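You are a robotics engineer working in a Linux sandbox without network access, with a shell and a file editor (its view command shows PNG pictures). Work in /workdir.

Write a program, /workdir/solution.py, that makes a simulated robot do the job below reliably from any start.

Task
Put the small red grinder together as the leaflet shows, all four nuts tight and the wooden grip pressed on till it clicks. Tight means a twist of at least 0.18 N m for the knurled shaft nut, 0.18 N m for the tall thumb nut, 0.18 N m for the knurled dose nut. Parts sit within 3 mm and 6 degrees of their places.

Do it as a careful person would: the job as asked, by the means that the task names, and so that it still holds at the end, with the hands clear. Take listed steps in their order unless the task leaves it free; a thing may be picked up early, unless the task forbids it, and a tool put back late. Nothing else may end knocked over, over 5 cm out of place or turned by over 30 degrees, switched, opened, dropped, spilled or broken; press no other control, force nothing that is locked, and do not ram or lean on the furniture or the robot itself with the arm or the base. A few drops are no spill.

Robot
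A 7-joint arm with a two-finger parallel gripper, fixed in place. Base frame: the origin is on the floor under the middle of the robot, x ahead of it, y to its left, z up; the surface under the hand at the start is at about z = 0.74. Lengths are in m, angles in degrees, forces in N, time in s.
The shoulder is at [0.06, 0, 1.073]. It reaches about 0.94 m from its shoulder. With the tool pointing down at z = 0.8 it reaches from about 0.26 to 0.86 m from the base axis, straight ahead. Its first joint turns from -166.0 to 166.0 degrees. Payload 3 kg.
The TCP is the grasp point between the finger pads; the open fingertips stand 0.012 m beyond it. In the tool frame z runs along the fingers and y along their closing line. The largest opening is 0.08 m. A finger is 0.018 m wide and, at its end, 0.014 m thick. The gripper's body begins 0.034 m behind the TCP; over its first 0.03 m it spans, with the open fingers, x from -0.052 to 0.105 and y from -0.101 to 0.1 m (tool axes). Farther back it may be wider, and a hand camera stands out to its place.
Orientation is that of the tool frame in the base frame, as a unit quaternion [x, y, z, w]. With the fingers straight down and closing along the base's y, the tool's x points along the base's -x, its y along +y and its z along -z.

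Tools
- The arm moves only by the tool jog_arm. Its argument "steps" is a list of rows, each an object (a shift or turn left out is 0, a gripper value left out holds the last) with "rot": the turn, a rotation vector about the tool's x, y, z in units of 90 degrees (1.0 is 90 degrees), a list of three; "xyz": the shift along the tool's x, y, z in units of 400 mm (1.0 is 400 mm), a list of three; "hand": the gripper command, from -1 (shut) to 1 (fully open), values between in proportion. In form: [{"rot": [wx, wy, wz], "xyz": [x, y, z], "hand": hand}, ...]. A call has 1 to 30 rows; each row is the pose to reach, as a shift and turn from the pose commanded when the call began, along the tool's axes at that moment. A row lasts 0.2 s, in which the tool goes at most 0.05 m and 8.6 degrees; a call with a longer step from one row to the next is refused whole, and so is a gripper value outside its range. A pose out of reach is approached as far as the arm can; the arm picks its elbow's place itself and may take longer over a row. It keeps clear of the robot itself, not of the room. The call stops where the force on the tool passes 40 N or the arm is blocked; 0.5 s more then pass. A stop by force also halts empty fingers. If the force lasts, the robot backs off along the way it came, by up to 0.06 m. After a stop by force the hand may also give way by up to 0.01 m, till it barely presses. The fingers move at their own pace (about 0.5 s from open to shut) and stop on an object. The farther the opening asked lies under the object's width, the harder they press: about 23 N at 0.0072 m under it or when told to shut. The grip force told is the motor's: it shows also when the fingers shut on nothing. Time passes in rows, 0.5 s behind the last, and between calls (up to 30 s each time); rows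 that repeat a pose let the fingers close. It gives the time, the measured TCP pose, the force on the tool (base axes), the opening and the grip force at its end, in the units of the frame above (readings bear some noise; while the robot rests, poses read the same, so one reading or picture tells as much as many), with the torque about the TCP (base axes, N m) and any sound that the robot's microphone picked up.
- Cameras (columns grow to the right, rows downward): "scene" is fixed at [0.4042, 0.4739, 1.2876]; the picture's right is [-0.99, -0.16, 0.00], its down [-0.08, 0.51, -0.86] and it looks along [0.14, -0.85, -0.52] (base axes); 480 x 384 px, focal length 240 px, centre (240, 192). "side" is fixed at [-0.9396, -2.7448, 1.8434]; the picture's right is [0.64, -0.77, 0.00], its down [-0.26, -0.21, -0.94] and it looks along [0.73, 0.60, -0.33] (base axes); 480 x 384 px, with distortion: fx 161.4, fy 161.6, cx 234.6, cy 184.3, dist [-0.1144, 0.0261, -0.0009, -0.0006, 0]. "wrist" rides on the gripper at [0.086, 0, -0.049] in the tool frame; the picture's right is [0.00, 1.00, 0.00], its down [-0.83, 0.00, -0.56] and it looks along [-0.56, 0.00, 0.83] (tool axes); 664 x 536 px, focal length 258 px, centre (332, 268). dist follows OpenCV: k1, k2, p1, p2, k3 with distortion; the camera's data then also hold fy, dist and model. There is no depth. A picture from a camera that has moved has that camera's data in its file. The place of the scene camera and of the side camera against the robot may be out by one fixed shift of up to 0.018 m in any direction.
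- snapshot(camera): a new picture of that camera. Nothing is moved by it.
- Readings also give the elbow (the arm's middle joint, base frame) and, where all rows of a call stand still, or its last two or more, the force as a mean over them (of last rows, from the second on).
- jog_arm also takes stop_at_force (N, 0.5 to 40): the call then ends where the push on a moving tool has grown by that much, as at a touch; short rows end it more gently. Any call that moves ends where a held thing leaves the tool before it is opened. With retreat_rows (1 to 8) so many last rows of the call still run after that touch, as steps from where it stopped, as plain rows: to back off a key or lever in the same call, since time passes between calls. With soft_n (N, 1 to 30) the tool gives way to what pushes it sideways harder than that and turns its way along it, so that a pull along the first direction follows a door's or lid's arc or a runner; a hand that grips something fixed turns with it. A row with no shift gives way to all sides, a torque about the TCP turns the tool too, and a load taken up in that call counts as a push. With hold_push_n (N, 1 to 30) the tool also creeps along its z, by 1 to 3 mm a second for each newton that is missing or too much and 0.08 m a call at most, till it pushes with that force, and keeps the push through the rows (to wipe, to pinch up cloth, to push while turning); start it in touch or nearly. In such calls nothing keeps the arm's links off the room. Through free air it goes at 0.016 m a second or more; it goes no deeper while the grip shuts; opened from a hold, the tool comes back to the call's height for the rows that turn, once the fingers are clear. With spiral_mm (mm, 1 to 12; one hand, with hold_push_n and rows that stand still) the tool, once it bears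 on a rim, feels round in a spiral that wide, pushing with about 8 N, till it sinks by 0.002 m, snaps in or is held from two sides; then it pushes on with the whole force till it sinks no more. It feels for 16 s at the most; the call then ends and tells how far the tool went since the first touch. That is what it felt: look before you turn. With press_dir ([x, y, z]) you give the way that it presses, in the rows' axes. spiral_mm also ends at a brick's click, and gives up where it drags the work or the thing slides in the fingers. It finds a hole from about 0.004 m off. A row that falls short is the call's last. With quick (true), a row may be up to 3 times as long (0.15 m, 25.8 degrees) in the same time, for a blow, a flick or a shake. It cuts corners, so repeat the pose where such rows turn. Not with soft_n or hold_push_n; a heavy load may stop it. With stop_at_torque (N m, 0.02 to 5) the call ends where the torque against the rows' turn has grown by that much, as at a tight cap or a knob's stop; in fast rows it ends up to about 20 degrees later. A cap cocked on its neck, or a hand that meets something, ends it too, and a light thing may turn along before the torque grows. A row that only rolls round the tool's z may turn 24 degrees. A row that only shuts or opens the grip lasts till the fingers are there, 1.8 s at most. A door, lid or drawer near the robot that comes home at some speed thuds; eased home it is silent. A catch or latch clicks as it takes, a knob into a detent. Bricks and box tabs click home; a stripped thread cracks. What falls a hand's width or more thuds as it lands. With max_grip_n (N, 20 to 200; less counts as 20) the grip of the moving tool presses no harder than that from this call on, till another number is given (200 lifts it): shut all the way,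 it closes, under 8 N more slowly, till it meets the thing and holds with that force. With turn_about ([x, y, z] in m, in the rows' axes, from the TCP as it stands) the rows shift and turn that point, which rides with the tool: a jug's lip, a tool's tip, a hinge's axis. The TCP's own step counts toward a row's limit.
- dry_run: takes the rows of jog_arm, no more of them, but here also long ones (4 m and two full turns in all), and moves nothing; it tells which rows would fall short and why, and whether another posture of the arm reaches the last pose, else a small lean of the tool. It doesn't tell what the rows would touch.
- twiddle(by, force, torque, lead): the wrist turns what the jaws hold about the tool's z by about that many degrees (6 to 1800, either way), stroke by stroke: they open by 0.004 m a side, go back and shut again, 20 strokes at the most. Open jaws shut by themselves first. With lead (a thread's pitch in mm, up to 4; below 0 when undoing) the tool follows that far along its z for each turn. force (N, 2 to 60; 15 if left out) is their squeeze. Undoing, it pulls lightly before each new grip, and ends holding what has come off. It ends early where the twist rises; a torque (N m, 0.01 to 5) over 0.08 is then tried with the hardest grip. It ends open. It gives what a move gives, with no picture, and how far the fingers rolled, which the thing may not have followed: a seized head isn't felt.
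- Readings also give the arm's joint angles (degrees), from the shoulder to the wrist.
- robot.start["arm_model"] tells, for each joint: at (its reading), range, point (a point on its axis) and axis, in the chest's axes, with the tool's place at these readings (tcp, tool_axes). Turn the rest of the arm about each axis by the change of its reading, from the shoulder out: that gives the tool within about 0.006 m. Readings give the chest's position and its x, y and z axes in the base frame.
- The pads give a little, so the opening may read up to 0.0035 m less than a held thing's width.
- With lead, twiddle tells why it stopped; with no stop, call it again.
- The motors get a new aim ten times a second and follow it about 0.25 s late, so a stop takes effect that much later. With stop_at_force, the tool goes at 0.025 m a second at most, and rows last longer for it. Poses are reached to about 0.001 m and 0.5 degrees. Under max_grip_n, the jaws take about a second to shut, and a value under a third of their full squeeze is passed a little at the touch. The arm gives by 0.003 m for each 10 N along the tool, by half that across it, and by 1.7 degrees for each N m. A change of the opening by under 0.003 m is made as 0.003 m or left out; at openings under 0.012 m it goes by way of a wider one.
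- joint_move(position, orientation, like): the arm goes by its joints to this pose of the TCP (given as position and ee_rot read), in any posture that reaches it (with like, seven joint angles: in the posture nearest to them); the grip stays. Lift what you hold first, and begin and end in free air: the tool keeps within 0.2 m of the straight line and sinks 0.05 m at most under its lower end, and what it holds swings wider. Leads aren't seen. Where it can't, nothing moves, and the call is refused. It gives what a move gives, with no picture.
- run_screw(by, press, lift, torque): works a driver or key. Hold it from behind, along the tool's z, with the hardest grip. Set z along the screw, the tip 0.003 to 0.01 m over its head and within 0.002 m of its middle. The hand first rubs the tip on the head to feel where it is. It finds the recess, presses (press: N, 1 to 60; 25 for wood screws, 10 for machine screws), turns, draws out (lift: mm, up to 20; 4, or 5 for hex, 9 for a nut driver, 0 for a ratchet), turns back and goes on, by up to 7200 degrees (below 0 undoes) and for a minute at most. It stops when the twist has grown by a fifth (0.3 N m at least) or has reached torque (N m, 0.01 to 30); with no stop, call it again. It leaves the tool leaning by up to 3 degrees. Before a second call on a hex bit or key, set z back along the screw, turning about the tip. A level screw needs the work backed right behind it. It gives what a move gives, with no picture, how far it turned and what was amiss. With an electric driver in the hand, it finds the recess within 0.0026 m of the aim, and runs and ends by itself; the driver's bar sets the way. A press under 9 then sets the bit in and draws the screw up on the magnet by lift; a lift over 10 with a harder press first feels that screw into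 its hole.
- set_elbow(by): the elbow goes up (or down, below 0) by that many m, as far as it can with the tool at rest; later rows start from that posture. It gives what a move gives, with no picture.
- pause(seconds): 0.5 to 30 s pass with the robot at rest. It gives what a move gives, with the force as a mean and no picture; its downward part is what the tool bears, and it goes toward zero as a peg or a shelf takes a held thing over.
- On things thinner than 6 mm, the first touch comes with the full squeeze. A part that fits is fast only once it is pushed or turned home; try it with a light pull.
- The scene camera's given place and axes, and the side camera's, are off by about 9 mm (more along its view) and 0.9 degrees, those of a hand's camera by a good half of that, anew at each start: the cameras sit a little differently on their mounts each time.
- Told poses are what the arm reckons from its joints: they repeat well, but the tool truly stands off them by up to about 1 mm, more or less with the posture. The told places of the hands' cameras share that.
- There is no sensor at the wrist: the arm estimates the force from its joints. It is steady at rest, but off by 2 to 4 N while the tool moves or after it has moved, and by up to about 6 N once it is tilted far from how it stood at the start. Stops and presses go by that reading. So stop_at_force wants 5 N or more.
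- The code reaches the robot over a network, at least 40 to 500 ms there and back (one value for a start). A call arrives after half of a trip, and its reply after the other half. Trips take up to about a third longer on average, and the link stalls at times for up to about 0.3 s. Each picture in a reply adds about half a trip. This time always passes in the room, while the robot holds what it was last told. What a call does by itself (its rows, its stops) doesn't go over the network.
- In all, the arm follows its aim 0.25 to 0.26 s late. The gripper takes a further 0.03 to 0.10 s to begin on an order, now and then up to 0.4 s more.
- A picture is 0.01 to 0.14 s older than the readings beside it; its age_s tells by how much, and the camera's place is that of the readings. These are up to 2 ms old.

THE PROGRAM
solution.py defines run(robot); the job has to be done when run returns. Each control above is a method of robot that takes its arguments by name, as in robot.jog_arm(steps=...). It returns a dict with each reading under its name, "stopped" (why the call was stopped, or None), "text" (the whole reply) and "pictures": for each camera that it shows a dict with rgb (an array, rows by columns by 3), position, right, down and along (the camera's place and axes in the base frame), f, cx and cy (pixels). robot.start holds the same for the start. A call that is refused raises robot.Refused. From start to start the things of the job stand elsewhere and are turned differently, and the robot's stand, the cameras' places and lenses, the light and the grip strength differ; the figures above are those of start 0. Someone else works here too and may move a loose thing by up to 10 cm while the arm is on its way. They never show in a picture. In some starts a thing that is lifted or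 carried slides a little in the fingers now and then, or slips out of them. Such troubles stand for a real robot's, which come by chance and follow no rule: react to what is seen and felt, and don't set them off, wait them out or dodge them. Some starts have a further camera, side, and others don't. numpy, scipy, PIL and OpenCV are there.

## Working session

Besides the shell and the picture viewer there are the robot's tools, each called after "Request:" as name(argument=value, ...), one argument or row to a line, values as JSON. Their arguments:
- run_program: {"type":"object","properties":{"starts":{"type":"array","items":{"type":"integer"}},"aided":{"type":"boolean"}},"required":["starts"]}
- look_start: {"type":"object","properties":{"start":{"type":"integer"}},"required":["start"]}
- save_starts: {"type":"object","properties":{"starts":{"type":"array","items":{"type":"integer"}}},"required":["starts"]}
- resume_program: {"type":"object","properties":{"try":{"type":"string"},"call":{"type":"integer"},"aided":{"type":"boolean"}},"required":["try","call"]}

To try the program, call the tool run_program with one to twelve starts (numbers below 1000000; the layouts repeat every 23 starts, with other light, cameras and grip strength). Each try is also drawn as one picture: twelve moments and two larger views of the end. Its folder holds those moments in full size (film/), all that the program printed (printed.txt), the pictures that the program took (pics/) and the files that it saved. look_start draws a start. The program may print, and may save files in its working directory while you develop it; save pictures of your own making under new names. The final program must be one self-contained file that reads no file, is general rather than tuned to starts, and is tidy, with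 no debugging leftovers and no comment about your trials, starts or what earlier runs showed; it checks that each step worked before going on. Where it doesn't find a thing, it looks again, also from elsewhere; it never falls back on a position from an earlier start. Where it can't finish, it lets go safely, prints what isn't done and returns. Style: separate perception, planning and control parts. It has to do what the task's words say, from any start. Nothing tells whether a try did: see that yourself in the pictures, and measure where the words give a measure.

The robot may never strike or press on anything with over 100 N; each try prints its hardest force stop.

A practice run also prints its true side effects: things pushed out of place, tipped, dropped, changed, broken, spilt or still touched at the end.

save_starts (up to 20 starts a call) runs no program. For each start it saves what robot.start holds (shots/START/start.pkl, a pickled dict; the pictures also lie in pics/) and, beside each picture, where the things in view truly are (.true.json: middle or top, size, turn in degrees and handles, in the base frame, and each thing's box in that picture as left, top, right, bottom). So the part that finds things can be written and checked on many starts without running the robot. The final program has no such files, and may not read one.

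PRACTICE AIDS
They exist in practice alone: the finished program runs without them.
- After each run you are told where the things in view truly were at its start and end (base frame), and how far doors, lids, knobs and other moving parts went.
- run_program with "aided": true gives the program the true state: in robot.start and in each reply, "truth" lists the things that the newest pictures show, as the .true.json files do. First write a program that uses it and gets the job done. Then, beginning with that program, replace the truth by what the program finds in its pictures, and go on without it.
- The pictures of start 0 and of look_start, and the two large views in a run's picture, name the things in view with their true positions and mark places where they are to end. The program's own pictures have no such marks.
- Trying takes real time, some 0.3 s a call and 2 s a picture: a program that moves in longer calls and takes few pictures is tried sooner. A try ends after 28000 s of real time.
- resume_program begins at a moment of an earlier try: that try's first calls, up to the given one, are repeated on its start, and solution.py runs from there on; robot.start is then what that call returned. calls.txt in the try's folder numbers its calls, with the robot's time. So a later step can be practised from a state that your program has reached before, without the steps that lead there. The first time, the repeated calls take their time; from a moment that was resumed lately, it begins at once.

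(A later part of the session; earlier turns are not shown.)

```bash
cd /workdir && cat src/c_view.py src/d_find.py
```

```text
# ======================================================================================
# Perception
# ======================================================================================

class Mount:
    """Where the wrist camera sits: as told against the tool, and how far the truth is from that."""

    def __init__(self):
        self.samples = []
        self.told = np.eye(4)
        self.error = np.eye(4)

    def note(self, tool, camera):
        self.samples.append(inverse(tool) @ camera)
        stack = np.array(self.samples)
        self.told = frame(np.median(stack[:, :3, 3], axis=0), Rotation.from_matrix(stack[:, :3, :3]).mean().as_matrix())

    @property
    def true(self):
        return self.told @ self.error


class View:
    """One picture of the wrist camera."""

    def __init__(self, picture, tool, opening, mount):
        self.focal = float(picture["f"])
        self.centre = np.array([picture["cx"], picture["cy"]]) - 0.5
        self.lens = np.array([[self.focal, 0, self.centre[0]], [0, self.focal, self.centre[1]], Z])
        self.rgb = np.ascontiguousarray(picture["rgb"], np.uint8)
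        if picture.get("dist") is not None:
            lens = self.lens @ np.diag([1, picture.get("fy", self.focal) / self.focal, 1])
            self.rgb = cv2.undistort(self.rgb, lens, np.array(picture["dist"], float), None, self.lens)
        left, _, right = np.linalg.svd(np.c_[picture["right"], picture["down"], picture["along"]])
        self.told = frame(picture["position"], left @ right)
        self.opening = opening
        self.mount = mount
        self.tints = {}
        self.masks = {}
        mount.note(tool, self.told)

    @property
    def camera(self):
        return self.told @ self.mount.error

    @property
    def tool(self):
        return self.told @ inverse(self.mount.told)

    def tones(self):
        """The picture on a scale on which grain is about even from dark to light."""
        return cv2.GaussianBlur(np.sqrt(self.rgb.astype(np.float32) + 8), (0, 0), 0.6)

    def grain(self):
        return grain_field(self.tones)

    def from_tool(self):
        """The same picture with the tool's frame for the world."""
        view = copy.copy(self)
        view.told, view.masks = self.mount.told, {}
        return view

    def pixels(self, in_camera):
        return self.focal * in_camera[..., :2] / np.maximum(in_camera[..., 2:], 1e-3) + self.centre

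    def project(self, points):
        return self.pixels(apply(inverse(self.camera), points))

    def paint(self, canvas, shape, pose):
        """Fills the shape's silhouette on the canvas."""
        for solid in shape.solids:
            points = apply(inverse(self.camera) @ pose, solid.hull())
            if points[:, 2].max() > 0.01:
                hull = cv2.convexHull(np.clip(self.pixels(points[points[:, 2] > 0.01]), -4000, 4000).astype(np.float32))
                cv2.fillConvexPoly(canvas, np.round(hull * 8).astype(np.int32), 1, shift=3)
        return canvas

    def clear(self):
        """The pixels that the hand does not cover."""
        in_sight = Shape(HAND.solids[0], *finger_blocks(self.opening, self.opening))
        hand = self.paint(np.zeros(self.rgb.shape[:2], np.uint8), in_sight, self.tool)
        reach = 5 if self.mount.error[:3, 3].any() else 51
        clear = 1 - cv2.dilate(hand, np.ones((reach, reach), np.uint8))
        clear[:3], clear[-3:], clear[:, :3], clear[:, -3:] = 0, 0, 0, 0
        return clear

    def shows(self, pixels):
        return sample(self.clear, pixels, cv2.INTER_NEAREST) > 0

    def uncovered(self, screens):
        """The pixels that neither the hand nor the given (shape, pose) pairs cover."""
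        free = self.clear.copy()
        for shape, pose in screens:
            key = shape, pose.tobytes()
            if key not in self.masks:
                self.masks[key] = np.packbits(self.paint(np.zeros_like(free), shape, pose), axis=1)
            free &= ~np.unpackbits(self.masks[key], axis=1, count=free.shape[1])
        return free

    def tint(self, name, body):
        """How well each pixel has the named colour (0 to 255), judged against that of the table's top."""
        if name not in self.tints:
            logs = np.log(cv2.GaussianBlur(self.rgb.astype(np.float32), (0, 0), 0.7) + 8)
            mix = np.float32([[0, 1, 0], [1, -1, 0], [0, -1, 1]])
            cells = np.mgrid[TOP_LOW[0] + 0.1:TOP_HIGH[0]:0.01, TOP_LOW[1]:TOP_HIGH[1]:0.01, 0:1].reshape(3, -1).T
            pixels = self.project(apply(body, cells))
            pixels = pixels[sample(self.uncovered([(BODY.shape, body)]), pixels, cv2.INTER_NEAREST) > 0]
            table = np.median((sample(logs, pixels) if len(pixels) else logs[0]) @ mix.T, axis=0)
            middle, width = np.float32(TINTS[name])
            off = cv2.transform(logs, np.c_[mix, -table - middle] / width[:, None])
            off = cv2.transform(off * off, np.ones((1, 3)))
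            self.tints[name] = (255 / (1 + off * off * off)).astype(np.uint8)
        return self.tints[name]


def sample(image, pixels, interpolation=cv2.INTER_LINEAR):
    """The image at the given pixel places; 0 outside it."""
    pixels = np.clip(pixels, -9999, 9999).astype(np.float32)
    if pixels.size == 0:
        return np.zeros(pixels.shape[:-1] + image.shape[2:], image.dtype)
    grid = pixels if pixels.ndim == 3 else pixels.reshape(1, -1, 2)
    return cv2.remap(image, grid, None, interpolation).reshape(pixels.shape[:-1] + image.shape[2:])


def screened(points, eye, screens):
    """Which points the (shape, pose) pairs hide from the eye."""
    hidden = np.zeros(len(points), bool)
    for shape, pose in screens:
        local = inverse(pose)
        hidden |= shape.hides(apply(local, points), apply(local, eye))
    return hidden


def visible_outline(view, shape, pose, screens=(), spacing=3.0):
    """The shape's visible edge points in the camera's frame, with their pixels and picture normals."""
    placed = inverse(view.camera) @ pose
    distance = np.linalg.norm(apply(placed, shape.middle))
    points, ways = shape.outline(inverse(placed)[:3, 3], spacing * distance / view.focal)
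    in_camera = apply(placed, points)
    pixels = view.pixels(in_camera)
    ways = view.pixels(apply(placed, points + ways * 1e-4)) - pixels
    keep = view.shows(pixels) & (in_camera[:, 2] > 0.02)
    keep[keep] = ~screened(apply(pose, points[keep]), view.camera[:3, 3], screens)
    return in_camera[keep], pixels[keep], unit(np.c_[-ways[:, 1], ways[:, 0]])[keep]


def edge_offsets(view, pixels, normals, reach):
    """How far along the normals the picture's edges lie from the pixels, and how much to trust each."""
    ticks = np.arange(-reach - 1, reach + 1.01, 0.25)
    across = pixels[:, None] + ticks[:, None] * normals[:, None]
    along = np.c_[-normals[:, 1], normals[:, 0]][:, None]
    profile = sum(sample(view.tones, across + side * along, cv2.INTER_CUBIC) for side in (-1, 0, 1)) / 3
    slope = np.linalg.norm(profile[:, 4:] - profile[:, :-4], axis=2)
    ticks = ticks[3:-3]
    before, here, after = slope[:, :-2], slope[:, 1:-1], slope[:, 2:]
    merit = np.where((here >= before) & (here > after), np.minimum(here, 3), 0) * np.exp(-(ticks / reach) ** 2)
    best = np.arange(len(pixels)), merit.argmax(axis=1)
    bend = before[best] - 2 * here[best] + after[best] - 1e-9
    offsets = ticks[best[1]] + 0.25 * np.clip(0.5 * (before[best] - after[best]) / bend, -1, 1)
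    return offsets, np.clip((here[best] - 0.2) / 0.6, 0, 1) * (merit[best] > 0)


def fit(shape, pose, views, spread, reaches=(4, 2.5, 1.5), screens=(), axes=np.eye(3), mount_spread=None):
    """Moves the pose till the shape's edges lie on those of the views.

    spread is the doubt about the three shifts and three turns along the given axes; 0 holds one fast.
    With mount_spread the camera's mount is fitted as well.
    """
    spread = np.r_[spread, np.zeros(6) if mount_spread is None else mount_spread]
    moved = np.zeros(12)
    for reach in reaches:
        slopes, offsets, trust = [], [], []
        for view in views:
            points, pixels, normals = visible_outline(view, shape, pose, screens)
            if not len(points):
                continue
            pull = view.focal / points[:, 2:] * np.c_[normals, -(normals * points[:, :2]).sum(axis=1) / points[:, 2]]
            world_pull = pull @ view.camera[:3, :3].T
            lever = apply(view.camera, points) - pose[:3, 3]
            slopes.append(np.c_[world_pull @ axes, np.cross(lever, world_pull) @ axes, -pull, -np.cross(points, pull)])
            offset, weight = edge_offsets(view, pixels, normals, reach)
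            offsets.append(offset)
            trust.append(weight)
        if not slopes:
            break
        slopes, offsets, trust = np.vstack(slopes) * spread, np.concatenate(offsets), np.concatenate(trust)
        step = np.zeros(12)
        for width in (0.8, 0.6, 0.45, 0.3, 0.25, 0.25):
            weighted = slopes.T * trust / (1 + ((offsets - slopes @ step) / (width * reach)) ** 2)
            step = np.linalg.solve(weighted @ slopes + np.eye(12), weighted @ offsets - moved)
        moved += step
        step *= spread
        pose = nudged(pose, np.r_[axes @ step[:3], axes @ step[3:6]])
        if mount_spread is not None:
            views[0].mount.error = views[0].mount.error @ frame(step[6:9], turn(step[9:]))
    return pose


def grain_field(tones):
    """Edge directions as doubled-angle vectors whose length saturates with contrast."""
    dx, dy = cv2.Sobel(tones, cv2.CV_32F, 1, 0, scale=0.125), cv2.Sobel(tones, cv2.CV_32F, 0, 1, scale=0.125)
    add = np.ones((1, 3), np.float32)
    xx, yy, xy = cv2.transform(dx * dx, add), cv2.transform(dy * dy, add), cv2.transform(dx * dy, add)
    return np.dstack([xx - yy, 2 * xy]) / (xx + yy + 0.3 ** 2)[..., None]


def doubled(normals):
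    return np.stack([normals[..., 0] ** 2 - normals[..., 1] ** 2, 2 * normals[..., 0] * normals[..., 1]], axis=-1)


class Chart:
    """A level grid of cells, onto which pictures are laid flat."""

    def __init__(self, pose, low, high, cell):
        self.pose = pose @ frame((low[0], low[1], 0))
        self.cell = cell
        self.size = tuple(int((top - bottom) / cell) + 1 for bottom, top in zip(low, high))

    def place(self, column, row):
        return apply(self.pose, np.stack([column, row, 0 * row], axis=-1) * self.cell)

    def window(self, middle, reach):
        """The part of the chart about a point, and the slices of its cells."""
        middle = apply(inverse(self.pose), middle)[:2]
        low = np.clip((middle - reach) // self.cell, 0, np.array(self.size) - 8).astype(int)
        high = np.clip((middle + reach) // self.cell, low + 8, self.size).astype(int)
        return (Chart(self.pose, low * self.cell, (high - 0.5) * self.cell, self.cell),
                (slice(low[1], high[1]), slice(low[0], high[0])))

    def lay(self, view, image, height):
        """The image as it would lie on the plane at that height over the chart."""
        placed = inverse(view.camera) @ shifted(self.pose, height * Z)
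        plane = np.c_[placed[:3, :2] * self.cell, placed[:3, 3]]
        flat = cv2.warpPerspective(image, view.lens @ plane, self.size, flags=cv2.INTER_LINEAR | cv2.WARP_INVERSE_MAP)
        flat[plane[2, 0] * np.arange(self.size[0]) + plane[2, 1] * np.arange(self.size[1])[:, None] < -plane[2, 2]] = 0
        return flat

    def ring_score(self, view, radius, height):
        """For each cell, how much of a circle of that radius and height shows around it."""
        grain = grain_field(self.lay(view, view.tones, height)) * self.lay(view, view.clear, height)[..., None]
        reach = int(radius / self.cell) + 3
        rows, columns = np.mgrid[-reach:reach + 1, -reach:reach + 1]
        band = np.exp(-(np.hypot(rows, columns) - radius / self.cell) ** 2)
        kernel = band / band.sum() * np.exp(2j * np.arctan2(rows, columns))
        return sum(cv2.filter2D(layer, -1, np.float32(weights), borderType=cv2.BORDER_CONSTANT)
                   for layer, weights in zip(cv2.split(grain), (kernel.real, kernel.imag)))

    def peaks(self, score, count, apart):
        """The places of the best scores that lie so far apart and come near the very best."""
        score, least = score.copy(), 0.35 * score.max()
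        for _ in range(count):
            _, best, _, (column, row) = cv2.minMaxLoc(score)
            if best <= least:
                return
            cv2.circle(score, (column, row), int(apart / self.cell), -9, -1)
            yield self.place(column, row)


def support(shape, pose, view, screens=(), spacing=3.0):
    """How well the picture bears out each visible edge point of the shape, from -1 to 1."""
    _, pixels, normals = visible_outline(view, shape, pose, screens, spacing)
    return (sample(view.grain, pixels) * doubled(normals)).sum(axis=1)


def find_body(view):
    """The grinder's pose, if the view shows its round top and the doser beside it."""
    chart = Chart(frame(TABLE * Z), (-0.4, -0.9), (0.9, 0.9), 2 * MM)
    best, found = 0.4, None
    for place in chart.peaks(chart.ring_score(view, 66.8 * MM, 145 * MM), 4, 20 * MM):
        guesses = np.array([frame(place, turn(Z * yaw * DEG)) for yaw in range(0, 360, 3)])
        scores = sweep(BODY.shape, guesses, [view], 6 * MM)
        pose = fit(BODY.shape, guesses[scores.argmax()], [view], np.r_[6 * MM, 6 * MM, 5 * MM, 0, 0, 3 * DEG],
                   (5, 4, 3, 2, 1.5))
        edges = support(BODY.shape, pose, view)
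        if edges.sum() / (len(edges) + 60) > best:
            best, found = edges.sum() / (len(edges) + 60), pose
    return found


def find_easels(body, views):
    """The two easels behind the grinder: the leaflet's faces it, the other is seen from behind."""
    found = []
    for place, yaw in (((-200, 340, 0), 0), ((-420, -120, 0), 180)):
        pose = body @ frame(np.array(place) * MM, turn(Z * yaw * DEG))
        for shift, count, swing in ((9 * MM, 8, 2 * DEG), (3 * MM, 4, 0.5 * DEG)):
            guesses = neighbours(pose, shift, count, np.arange(-6, 7) * swing)
            pose = guesses[sweep(EASEL.shape, guesses, views, shift, [(BODY.shape, body)]).argmax()]
        found.append(Thing(EASEL, pose))
    return found


def neighbours(pose, step, count, yaws):
    """The pose shifted over a level grid and turned about the upright through its origin."""
    ticks = np.arange(-count, count + 1) * step
    poses = np.array([frame(pose[:3, 3], turn(Z * yaw) @ pose[:3, :3]) for yaw in yaws]).repeat(len(ticks) ** 2, axis=0)
    poses[:, :2, 3] += np.tile(list(itertools.product(ticks, ticks)), (len(yaws), 1))
    return poses


def sweep(shape, poses, views, blur, screens=(), eye=10 * Z):
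    """How well the views bear out the shape's outline, as it shows from the eye, at each of many like poses."""
    middle = poses[len(poses) // 2]
    points, ways = shape.outline(apply(inverse(middle), eye), max(shape.span / 8, 2.5 * MM))
    points, ways = np.float32(np.c_[points, np.ones(len(points))].T), np.float32(ways.T)
    scores = np.zeros(len(poses))
    for view in views:
        onto = np.float32(view.lens @ (inverse(view.camera) @ poses)[:, :3])
        u, v, depth = (onto @ points).transpose(1, 0, 2)
        du, dv, deeper = (onto[..., :3] @ ways).transpose(1, 0, 2)
        u, v = u / np.maximum(depth, 1e-3), v / np.maximum(depth, 1e-3)
        du, dv = du - u * deeper, dv - v * deeper
        distance = np.linalg.norm(apply(middle, shape.middle) - view.camera[:3, 3])
        grain = cv2.GaussianBlur(view.grain * view.uncovered(screens)[..., None], (0, 0),
                                 0.5 * blur * view.focal / distance)
        grain = sample(grain, np.dstack([u, v]))
        match = (grain[..., 0] * (dv * dv - du * du) - grain[..., 1] * 2 * du * dv) / (du * du + dv * dv + 1e-9)
        scores += (match * (depth > 0)).mean(axis=1)
    return scores


class Search:
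    """Looks for things on a part of the table in a set of views."""

    def __init__(self, body, views, low=TOP_LOW, high=TOP_HIGH):
        self.body = body
        self.views = views
        self.chart = Chart(body, low, high, 1.6 * MM)

    def promise(self, kind, rest, known):
        """For each cell, how much it looks like the place of such a thing at that rest."""
        masks = [(thing.shape, thing.pose) for thing in known
                 if thing.kind.tint == kind.tint or thing.shape.high[2] > 40 * MM]
        height = apply(rest, kind.shape.middle)[2]
        first, second = np.zeros((2,) + self.chart.size[::-1], np.float32)
        for view in self.views:
            chart, cells = self.chart.window(view.camera[:3, 3] + 0.2 * view.camera[:3, 2], 0.27)
            tint = chart.lay(view, view.tint(kind.tint, self.body) * view.uncovered(masks), height) / np.float32(255)
            score = blurred(tint, 0.45 * kind.shape.span / chart.cell)
            rings = [chart.ring_score(view, radius, z) for radius, z in top_circles(kind, rest) if score.max() > 0.1]
            if rings:
                score *= 0.15 + np.mean(rings, axis=0)
            second[cells] = np.maximum(second[cells], np.minimum(first[cells], score))
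            first[cells] = np.maximum(first[cells], score)
        return first + second

    def best_views(self, shape, pose, screens):
        """The views that show the most of the shape, and from the nearest."""
        points = apply(pose, shape.skin(shape.span / 2))
        merits = []
        for view in self.views:
            seen = view.shows(view.project(points))
            seen[seen] = ~screened(points[seen], view.camera[:3, 3], screens)
            merits.append(seen.mean() ** 3 / np.linalg.norm(view.camera[:3, 3] - points.mean(axis=0)) ** 2)
        return [self.views[index] for index in np.argsort(merits)[::-1][:3] if merits[index] > 0.3 * max(merits) > 0]

    def examine(self, kind, rest, place, known):
        """Fits the thing about a place; gives its score and pose."""
        shape = kind.shape
        screens = [(thing.shape, thing.pose) for thing in known if thing.shape.high[2] > 25 * MM]
        views = self.best_views(shape, frame(place) @ rest, screens)
        if not views:
            return 0.0, None
        lying = abs(rest[2, 2]) < 0.7
        folds = 1 if lying else kind.folds
        step = max(shape.span / 14, 1.5 * MM) * (1.4 if lying else 1)
        yaws = np.arange(0, 360 / folds, 10 if lying else 6) * DEG if folds else [0]
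        beneath = [thing.shape.solids[0].bounds()[1][2] for thing in known if thing.shape.high[2] < 25 * MM
                   and thing.shape.distance(apply(inverse(thing.pose), place + MM * Z)) < 6 * MM]
        guesses = np.vstack([neighbours(frame(place + lift * Z), step, 4, yaws) @ rest
                             for lift in [0] + [share * max(beneath) for share in (0.5, 1) if beneath]])
        pose = guesses[sweep(shape, guesses, views, step).argmax()]
        pose = settle(kind, pose, views, screens, step, (3, 2.5, 2, 1.5))
        if any(overlap(shape, pose, thing) > 0.4 for thing in known):
            return 0.0, None
        return likeness(kind, pose, views, self.body, screens), pose

    def find(self, kind, known, tilts):
        """The score and pose of the best match of that kind apart from the known things."""
        best = 0.0, None
        for tilt in tilts:
            rest = kind.resting(tilt)
            for place in self.chart.peaks(self.promise(kind, rest, known), 4, 0.7 * kind.shape.span):
                match = self.examine(kind, rest, place, known)
                best = max(best, match, key=lambda entry: entry[0])
                if match[0] > 0.7:
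                    break
        return best


def settle(kind, pose, views, screens, doubt, reaches):
    """Fits a thing that rests on the table; one that rolls may lie at any slope."""
    lying = abs(pose[2, 2]) < 0.7
    spread = np.r_[doubt, doubt, (3 if kind.rolls else 0.7) * MM, (6 if lying else 0.7) * DEG,
                   (0 if lying else 0.7) * DEG, (5 if lying or kind.folds else 0) * DEG]
    return fit(kind.shape, pose, views, spread, reaches, screens, turn(Z * (heading(pose[:3, 2]) + np.pi / 2)))


def blurred(image, width):
    shrink = max(1, int(width / 4))
    small = cv2.resize(image, None, fx=1 / shrink, fy=1 / shrink, interpolation=cv2.INTER_AREA)
    return cv2.resize(cv2.GaussianBlur(small, (0, 0), width / shrink, borderType=cv2.BORDER_CONSTANT), image.shape[::-1])


def top_circles(kind, rest):
    """The radii and heights of the level circles that show from above at that rest."""
    if abs(rest[2, 2]) < 0.9:
        return []
    end = int(rest[2, 2] > 0)
    circles = [(radii[end], solid.z[end]) for solid in kind.shape.solids
               if isinstance(solid, Round) and not solid.at.any() and "bt"[end] in solid.rims
               for radii in (solid.radius, solid.bore) if radii[end] > 0]
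    return [(radius, apply(rest, z * Z)[2]) for radius, z in circles]


def overlap(shape, pose, thing):
    """The share of the shape's surface that lies within the thing or on its surface."""
    if np.linalg.norm(apply(pose, shape.middle) - thing.middle) > shape.span + thing.shape.span:
        return 0.0
    return np.mean(thing.shape.distance(apply(inverse(thing.pose) @ pose, shape.skin(shape.span / 5))) < 0.7 * MM)


def likeness(kind, pose, views, body, screens=()):
    """How well edges, colour and texture in the views bear out such a thing at that pose; about 1 at best."""
    edges, inside, outside, texture = [], [], [], []
    for view in views:
        edges.append(support(kind.shape, pose, view, screens))
        tint = view.tint(kind.tint, body) / np.float32(255)
        silhouette = view.paint(np.zeros_like(view.clear), kind.shape, pose)
        free = view.uncovered(screens) > 0
        inside.append(tint[(silhouette > 0) & free])
        outside.append(tint[(cv2.dilate(silhouette, np.ones((7, 7))) > silhouette) & free])
        lines = np.zeros_like(silhouette)
        lines[tuple(np.round(visible_outline(view, kind.shape, pose, (), 1.0)[1]).astype(int).T[::-1])] = 1
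        texture.append(np.linalg.norm(view.grain[(silhouette > cv2.dilate(lines, np.ones((3, 3)))) & free], axis=1))
    edge, inside, outside, texture = (np.concatenate(values).sum() / (len(np.concatenate(values)) + 5)
                                      for values in (edges, inside, outside, texture))
    score = edge * (1 + 0.5 * (inside - outside)) * min(1.0, inside / 0.45)
    return score * np.interp(texture, *kind.texture)
```

```bash
cd /workdir && cat src/d_know.py src/e_chain.py src/g_arm.py
```

```text
class Group:
    """Things that are fitted to the pictures as one, given in the frame of the first."""

    def __init__(self, things):
        self.members = [(thing.shape, inverse(things[0].pose) @ thing.pose) for thing in things]
        self.middle = apply(inverse(things[0].pose), things[-1].middle)

    def outline(self, eye, step):
        found = []
        for member in self.members:
            shape, pose = member
            points, ways = shape.outline(apply(inverse(pose), eye), step)
            points = apply(pose, points)
            seen = ~screened(points, eye, [other for other in self.members if other is not member])
            found.append((points[seen], ways[seen] @ pose[:3, :3].T))
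        return tuple(map(np.vstack, zip(*found)))


def mean_support(shape, pose, views, screens=()):
    edges = np.concatenate([support(shape, pose, view, screens) for view in views])
    return edges.sum() / (len(edges) + 10)


def measure_load(load, views):
    """The pose of a held thing in the tool's frame, and how well the views bear it out.

    It can have slid along the pads and swung about their closing line.
    """
    views, shape = [view.from_tool() for view in views], load.shape
    ticks, pad = np.arange(-6, 7) * 2 * MM, frame(PAD_MIDDLE * Z)
    slid = np.array([pad @ frame((x, 0, z), turn(Y * swing * DEG)) @ inverse(pad) @ load.pose
                     for swing in range(-30, 31, 6) for x in ticks for z in ticks])
    guess = slid[sweep(shape, slid, views, 2 * MM, eye=views[0].camera[:3, 3]).argmax()]
    found = []
    for pose, favour in ((load.pose, 0.06), (guess, 0.0)):
        axes = np.array([unit(np.cross(Y, pose[:3, 2])), Y, pose[:3, 2]]).T
        spread = np.r_[2 * MM, 0.4 * MM, 2 * MM, 0.7 * DEG, 2.5 * DEG, 3 * DEG * bool(load.kind.folds)]
        pose = fit(shape, pose, views, spread, (6, 5, 4, 3, 2.5, 2), axes=axes)
        found.append((mean_support(shape, pose, views) + favour, pose))
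    score, pose = max(found, key=lambda entry: entry[0])
    return pose, score


class Bench:
    """What is known of the things on the table."""

    def __init__(self, body):
        self.body = Thing(BODY, body)
        self.things = [self.body]
        self.fitted = []
        self.missing = list(INVENTORY)
        self.decoys = []

    def loose(self, kind):
        return [thing for thing in self.things if thing.loose and thing.kind is kind]

    def screens(self, thing=None):
        return [(other.shape, other.pose) for other in self.things if other is not thing and other.high[2] > TABLE + 25 * MM]

    def calibrate(self, views):
        """Finds how the camera sits on the hand, and with that the grinder's pose, from views all round it."""
        pose = frame(np.r_[self.body.pose[:2, 3], TABLE], self.body.pose[:3, :3])
        self.body.move(fit(BODY.shape, pose, views, np.r_[8 * MM, 8 * MM, 0, 0, 0, 2 * DEG], (10, 8, 6, 4, 3, 2, 1.5, 1.2),
                           mount_spread=np.r_[[5 * MM] * 3, [0.5 * DEG] * 3]))
        return mean_support(BODY.shape, self.body.pose, views)

    def search(self, views, least, about=None):
        """Looks for the missing things, all over the table or about a point."""
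        low, high = TOP_LOW, TOP_HIGH
        if about is not None:
            middle = apply(inverse(self.body.pose), about)[:2]
            low, high = np.clip([middle - 0.2, middle + 0.2], TOP_LOW, TOP_HIGH)
        search = Search(self.body.pose, views, low, high)
        for kind in sorted(self.missing, key=INVENTORY.index):
            known = self.things + [decoy for decoy in self.decoys if decoy.kind is kind and least < 0.5]
            score, pose = search.find(kind, known, (0, 85, 180)[:1 + kind.rolls + (kind.rolls > kind.reversible)])
            if score >= least:
                self.missing.remove(kind)
                self.things.append(Thing(kind, pose, loose=bool(kind.holds)))

    def lose(self, thing):
        self.things.remove(thing)
        self.missing.append(thing.kind)
        self.decoys.append(thing)

    def confirm(self, thing, views):
        """Measures a loose thing anew; tells whether it is there, or None if the views do not show its place."""
        screens, points = self.screens(thing), apply(thing.pose, thing.shape.skin(thing.shape.span / 2))
        views = [view for view in views if np.mean(view.shows(view.project(points))
                                                   & ~screened(points, view.camera[:3, 3], screens)) > 0.6]
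        if not views:
            return None
        pose = settle(thing.kind, thing.pose, views, screens, 2 * MM, (5, 4, 3, 2, 1.5))
        if likeness(thing.kind, pose, views, self.body.pose, screens) < 0.3:
            return False
        thing.move(pose)
        return True

    def review(self, views, about):
        """Checks the loose things near a point, and follows those that are seen to have moved."""
        near = [thing for thing in self.things if thing.loose and np.linalg.norm(thing.middle - about) < 0.16 + thing.shape.span]
        gone = [thing for thing in near if self.confirm(thing, views) is False]
        for thing in gone:
            self.lose(thing)
        if gone:
            self.search(views, 0.5, about)

    def sighted_body(self, views, screens):
        """The grinder's pose as these views show it, which takes up the arm's small errors in this posture."""
        return fit(Group([self.body] + self.fitted), self.body.pose, views, np.r_[[MM] * 3, [0.15 * DEG] * 3],
                   (4, 3, 2, 1.5), screens)

    def inspect(self, kind, pose, views):
        """Measures a part that should be on the grinder at about that pose; gives its pose and how well it shows."""
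        body = self.sighted_body(views, [(kind.shape, pose)])
        seen = body @ inverse(self.body.pose)
        screens = [(thing.shape, seen @ thing.pose) for thing in [self.body] + self.fitted if thing.kind not in SEE_THROUGH]
        spread = np.r_[1.5 * MM, 1.5 * MM, 3 * MM, 2 * DEG, 2 * DEG, 4 * DEG * bool(kind.folds)]
        pose = fit(kind.shape, seen @ pose, views, spread, (6, 5, 4, 3, 2, 1.5), screens)
        return inverse(seen) @ pose, mean_support(kind.shape, pose, views, screens)


# ======================================================================================
# Planning
# ======================================================================================

class Chain:
    """The arm's kinematics, for many postures at once."""

    def __init__(self, start):
        model = start["arm_model"]
        chest = frame(start["chest position"], np.array(start["chest axes"], float).T)
        self.rest = np.radians(model["at"])
        self.low, self.high = np.radians(model["range"]).T
        self.middle = (self.low + self.high) / 2
        self.points = apply(chest, model["point"])
        self.axes = unit(np.array(model["axis"]) @ chest[:3, :3].T)
        self.tool = chest @ frame(model["tcp"], Rotation.from_matrix(np.array(model["tool_axes"]).T).as_matrix())
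        self.shoulder = self.points[1]
        self.cross = np.array([np.cross(np.eye(3), axis) for axis in self.axes])

    def forward(self, joints):
        """The tool's poses, and the joints' points and axes."""
        rotation, shift = np.tile(np.eye(3), (len(joints), 1, 1)), np.zeros((len(joints), 3))
        points, axes = [], []
        for angle, point, axis, cross in zip((joints - self.rest).T, self.points, self.axes, self.cross):
            points.append(rotation @ point + shift)
            axes.append(rotation @ axis)
            angle = angle[:, None, None]
            rotation = rotation @ (np.eye(3) + np.sin(angle) * cross + (1 - np.cos(angle)) * (cross @ cross))
            shift = points[-1] - rotation @ point
        poses = np.tile(np.eye(4), (len(joints), 1, 1))
        poses[:, :3, :3], poses[:, :3, 3] = rotation, shift
        return poses @ self.tool, np.stack(points, axis=1), np.stack(axes, axis=1)

    def seeds(self, poses):
        """Elbow-up postures that face the poses and have about their roll."""
        wrists = poses[:, :3, 3] - 0.2 * poses[:, :3, 2] - self.shoulder
        joints = np.tile(np.radians([0.0, 25, 0, 100, 0, 70, 0]), (len(poses), 1))
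        joints[:, 0] = np.arctan2(wrists[:, 1], wrists[:, 0])
        relative = self.forward(joints)[0][:, :3, :3].transpose(0, 2, 1) @ poses[:, :3, :3]
        roll = np.arctan2(relative[:, 1, 0] - relative[:, 0, 1], relative[:, 0, 0] + relative[:, 1, 1])
        joints[:, 6] = self.middle[6] + wrap(roll - self.middle[6])
        return joints

    def solve(self, poses, seeds=None):
        """Postures for the poses, and the slack (radians) that each leaves to a limit; below 0 if none."""
        joints = self.seeds(poses) if seeds is None else np.array(np.broadcast_to(seeds, (len(poses), 7)))
        low = self.low.copy()
        low[3] = 28 * DEG
        liked = joints.copy()
        for count in range(30):
            reached, points, axes = self.forward(joints)
            miss = np.c_[poses[:, :3, 3] - reached[:, :3, 3], 0.3 * Rotation.from_matrix(
                poses[:, :3, :3] @ reached[:, :3, :3].transpose(0, 2, 1)).as_rotvec()]
            slope = np.concatenate([np.cross(axes, reached[:, None, :3, 3] - points), 0.3 * axes], axis=2)
            drift = (liked - joints) * np.array([0, 0, 0.3, 0, 0.1, 0, 0]) * (count < 20)
            square = slope.transpose(0, 2, 1) @ slope + np.eye(6) * (2e-3 if count < 10 else 2e-5)
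            wanted = miss - np.einsum("nji,nj->ni", slope, drift)
            step = drift + (slope @ np.linalg.solve(square, wanted[..., None]))[..., 0]
            step /= np.maximum(1, np.abs(step).max(axis=1, keepdims=True) / 0.4)
            joints = np.clip(joints + step, low, self.high)
        slack = np.minimum(joints - low, self.high - joints).min(axis=1)
        return joints, np.where(np.linalg.norm(miss, axis=1) < 0.3 * MM, slack, -1.0)

    def strain(self, joints, slack):
        """The cost of postures that are near a limit."""
        cost = 1.5 * np.maximum(0, 1 - slack / (25 * DEG)) ** 2 + 0.04 * (joints[:, 6] - self.middle[6]) ** 2
        return np.where(slack > 1 * DEG, cost, np.inf)

    def links(self, joints):
        """The middles of balls, 50 mm in radius, that hold the forearm and the wrist."""
        _, points, axes = self.forward(joints)
        elbow, wrist, flange = points[:, 3], points[:, 5], points[:, 6] - 0.1 * axes[:, 6]
        forearm = [wrist - back * MM * axes[:, 4] + side * MM * axes[:, 5] for back, side in
                   ((0, -12), (0, 35), (0, 85), (55, 60), (110, 55), (160, 25), (200, 0), (250, 0), (300, 0))]
        return np.stack(forearm + [elbow, flange, (flange + wrist) / 2], axis=1)


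# ======================================================================================
# Control
# ======================================================================================

class Setback(Exception):
    """Something went otherwise than planned."""


class Arm:
    """The robot's controls in terms of poses."""

    def __init__(self, robot):
        self.robot = robot
        self.reading = robot.start
        self.aim = self.pose
        self.chain = Chain(robot.start)
        self.mount = Mount()

    @property
    def pose(self):
        return frame(self.reading["position"], Rotation.from_quat(self.reading["ee_rot"]).as_matrix())

    @property
    def joints(self):
        return np.radians(self.reading["joint angles"])

    @property
    def opening(self):
        return self.reading["opening"]

    def said(self, words):
        return words in self.reading["text"]

    def call(self, control, **arguments):
        try:
            self.reading = getattr(self.robot, control)(**arguments)
        except self.robot.Refused as refusal:
            raise Setback(f"{control} was refused: {refusal}") from refusal

    def follow(self, legs, step=35 * MM, **guards):
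        """Takes the tool through the poses of each leg, resting between legs; tells whether nothing stopped it."""
        way = [self.aim]
        for leg in legs:
            poses = np.array([way[-1], *leg])
            moves = [apart(first, second) for first, second in zip(poses, poses[1:])]
            rows = np.r_[0, np.cumsum([max(shift / step, swing / (7 * DEG)) + 1e-9 for shift, swing in moves])]
            if rows[-1] * step > 0.05 * MM:
                way += [way[-1]] * 2 * (len(way) > 1)
                for place in np.interp(np.linspace(0, rows[-1], int(rows[-1]) + 2)[1:], rows, np.arange(len(rows))):
                    index = min(int(place), len(leg) - 1)
                    way.append(between(poses[index], poses[index + 1], [place - index])[0])
        for first in range(1, len(way), 30):
            poses = np.array(way[first:first + 30])
            rows = [{"xyz": (move[:3, 3] / 0.4).tolist(), "rot": (turn_vector(move) / (90 * DEG)).tolist()}
                    for move in inverse(self.aim) @ poses]
            self.call("jog_arm", steps=rows, **guards)
            self.aim = self.pose if self.reading["stopped"] else poses[-1]
            if self.reading["stopped"]:
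                return False
        return True

    def feel(self, goal, force=6.0):
        """Moves slowly and straight toward the goal till something is in the way; tells whether it got there."""
        if self.follow([[goal]], 5 * MM, stop_at_force=force):
            return True
        return apart(self.pose, goal)[0] < 1 * MM

    def search_hole(self, force):
        """Presses down and feels round in a spiral."""
        self.call("jog_arm", steps=[{}] * 3, hold_push_n=force, spiral_mm=4, press_dir=(-self.aim[2, :3]).tolist())
        self.aim = self.pose

    def twiddle(self, angle, lead):
        self.call("twiddle", by=angle, force=20, torque=0.3, lead=lead / MM)
        self.aim = self.pose

    def spread(self, opening):
        self.call("jog_arm", steps=[{"hand": float(np.clip(opening / (40 * MM) - 1, -1, 1))}])

    def look(self):
        self.call("pause", seconds=0.5)
        return View(self.robot.snapshot(camera="wrist")["pictures"]["wrist"], self.pose, self.opening, self.mount)
```

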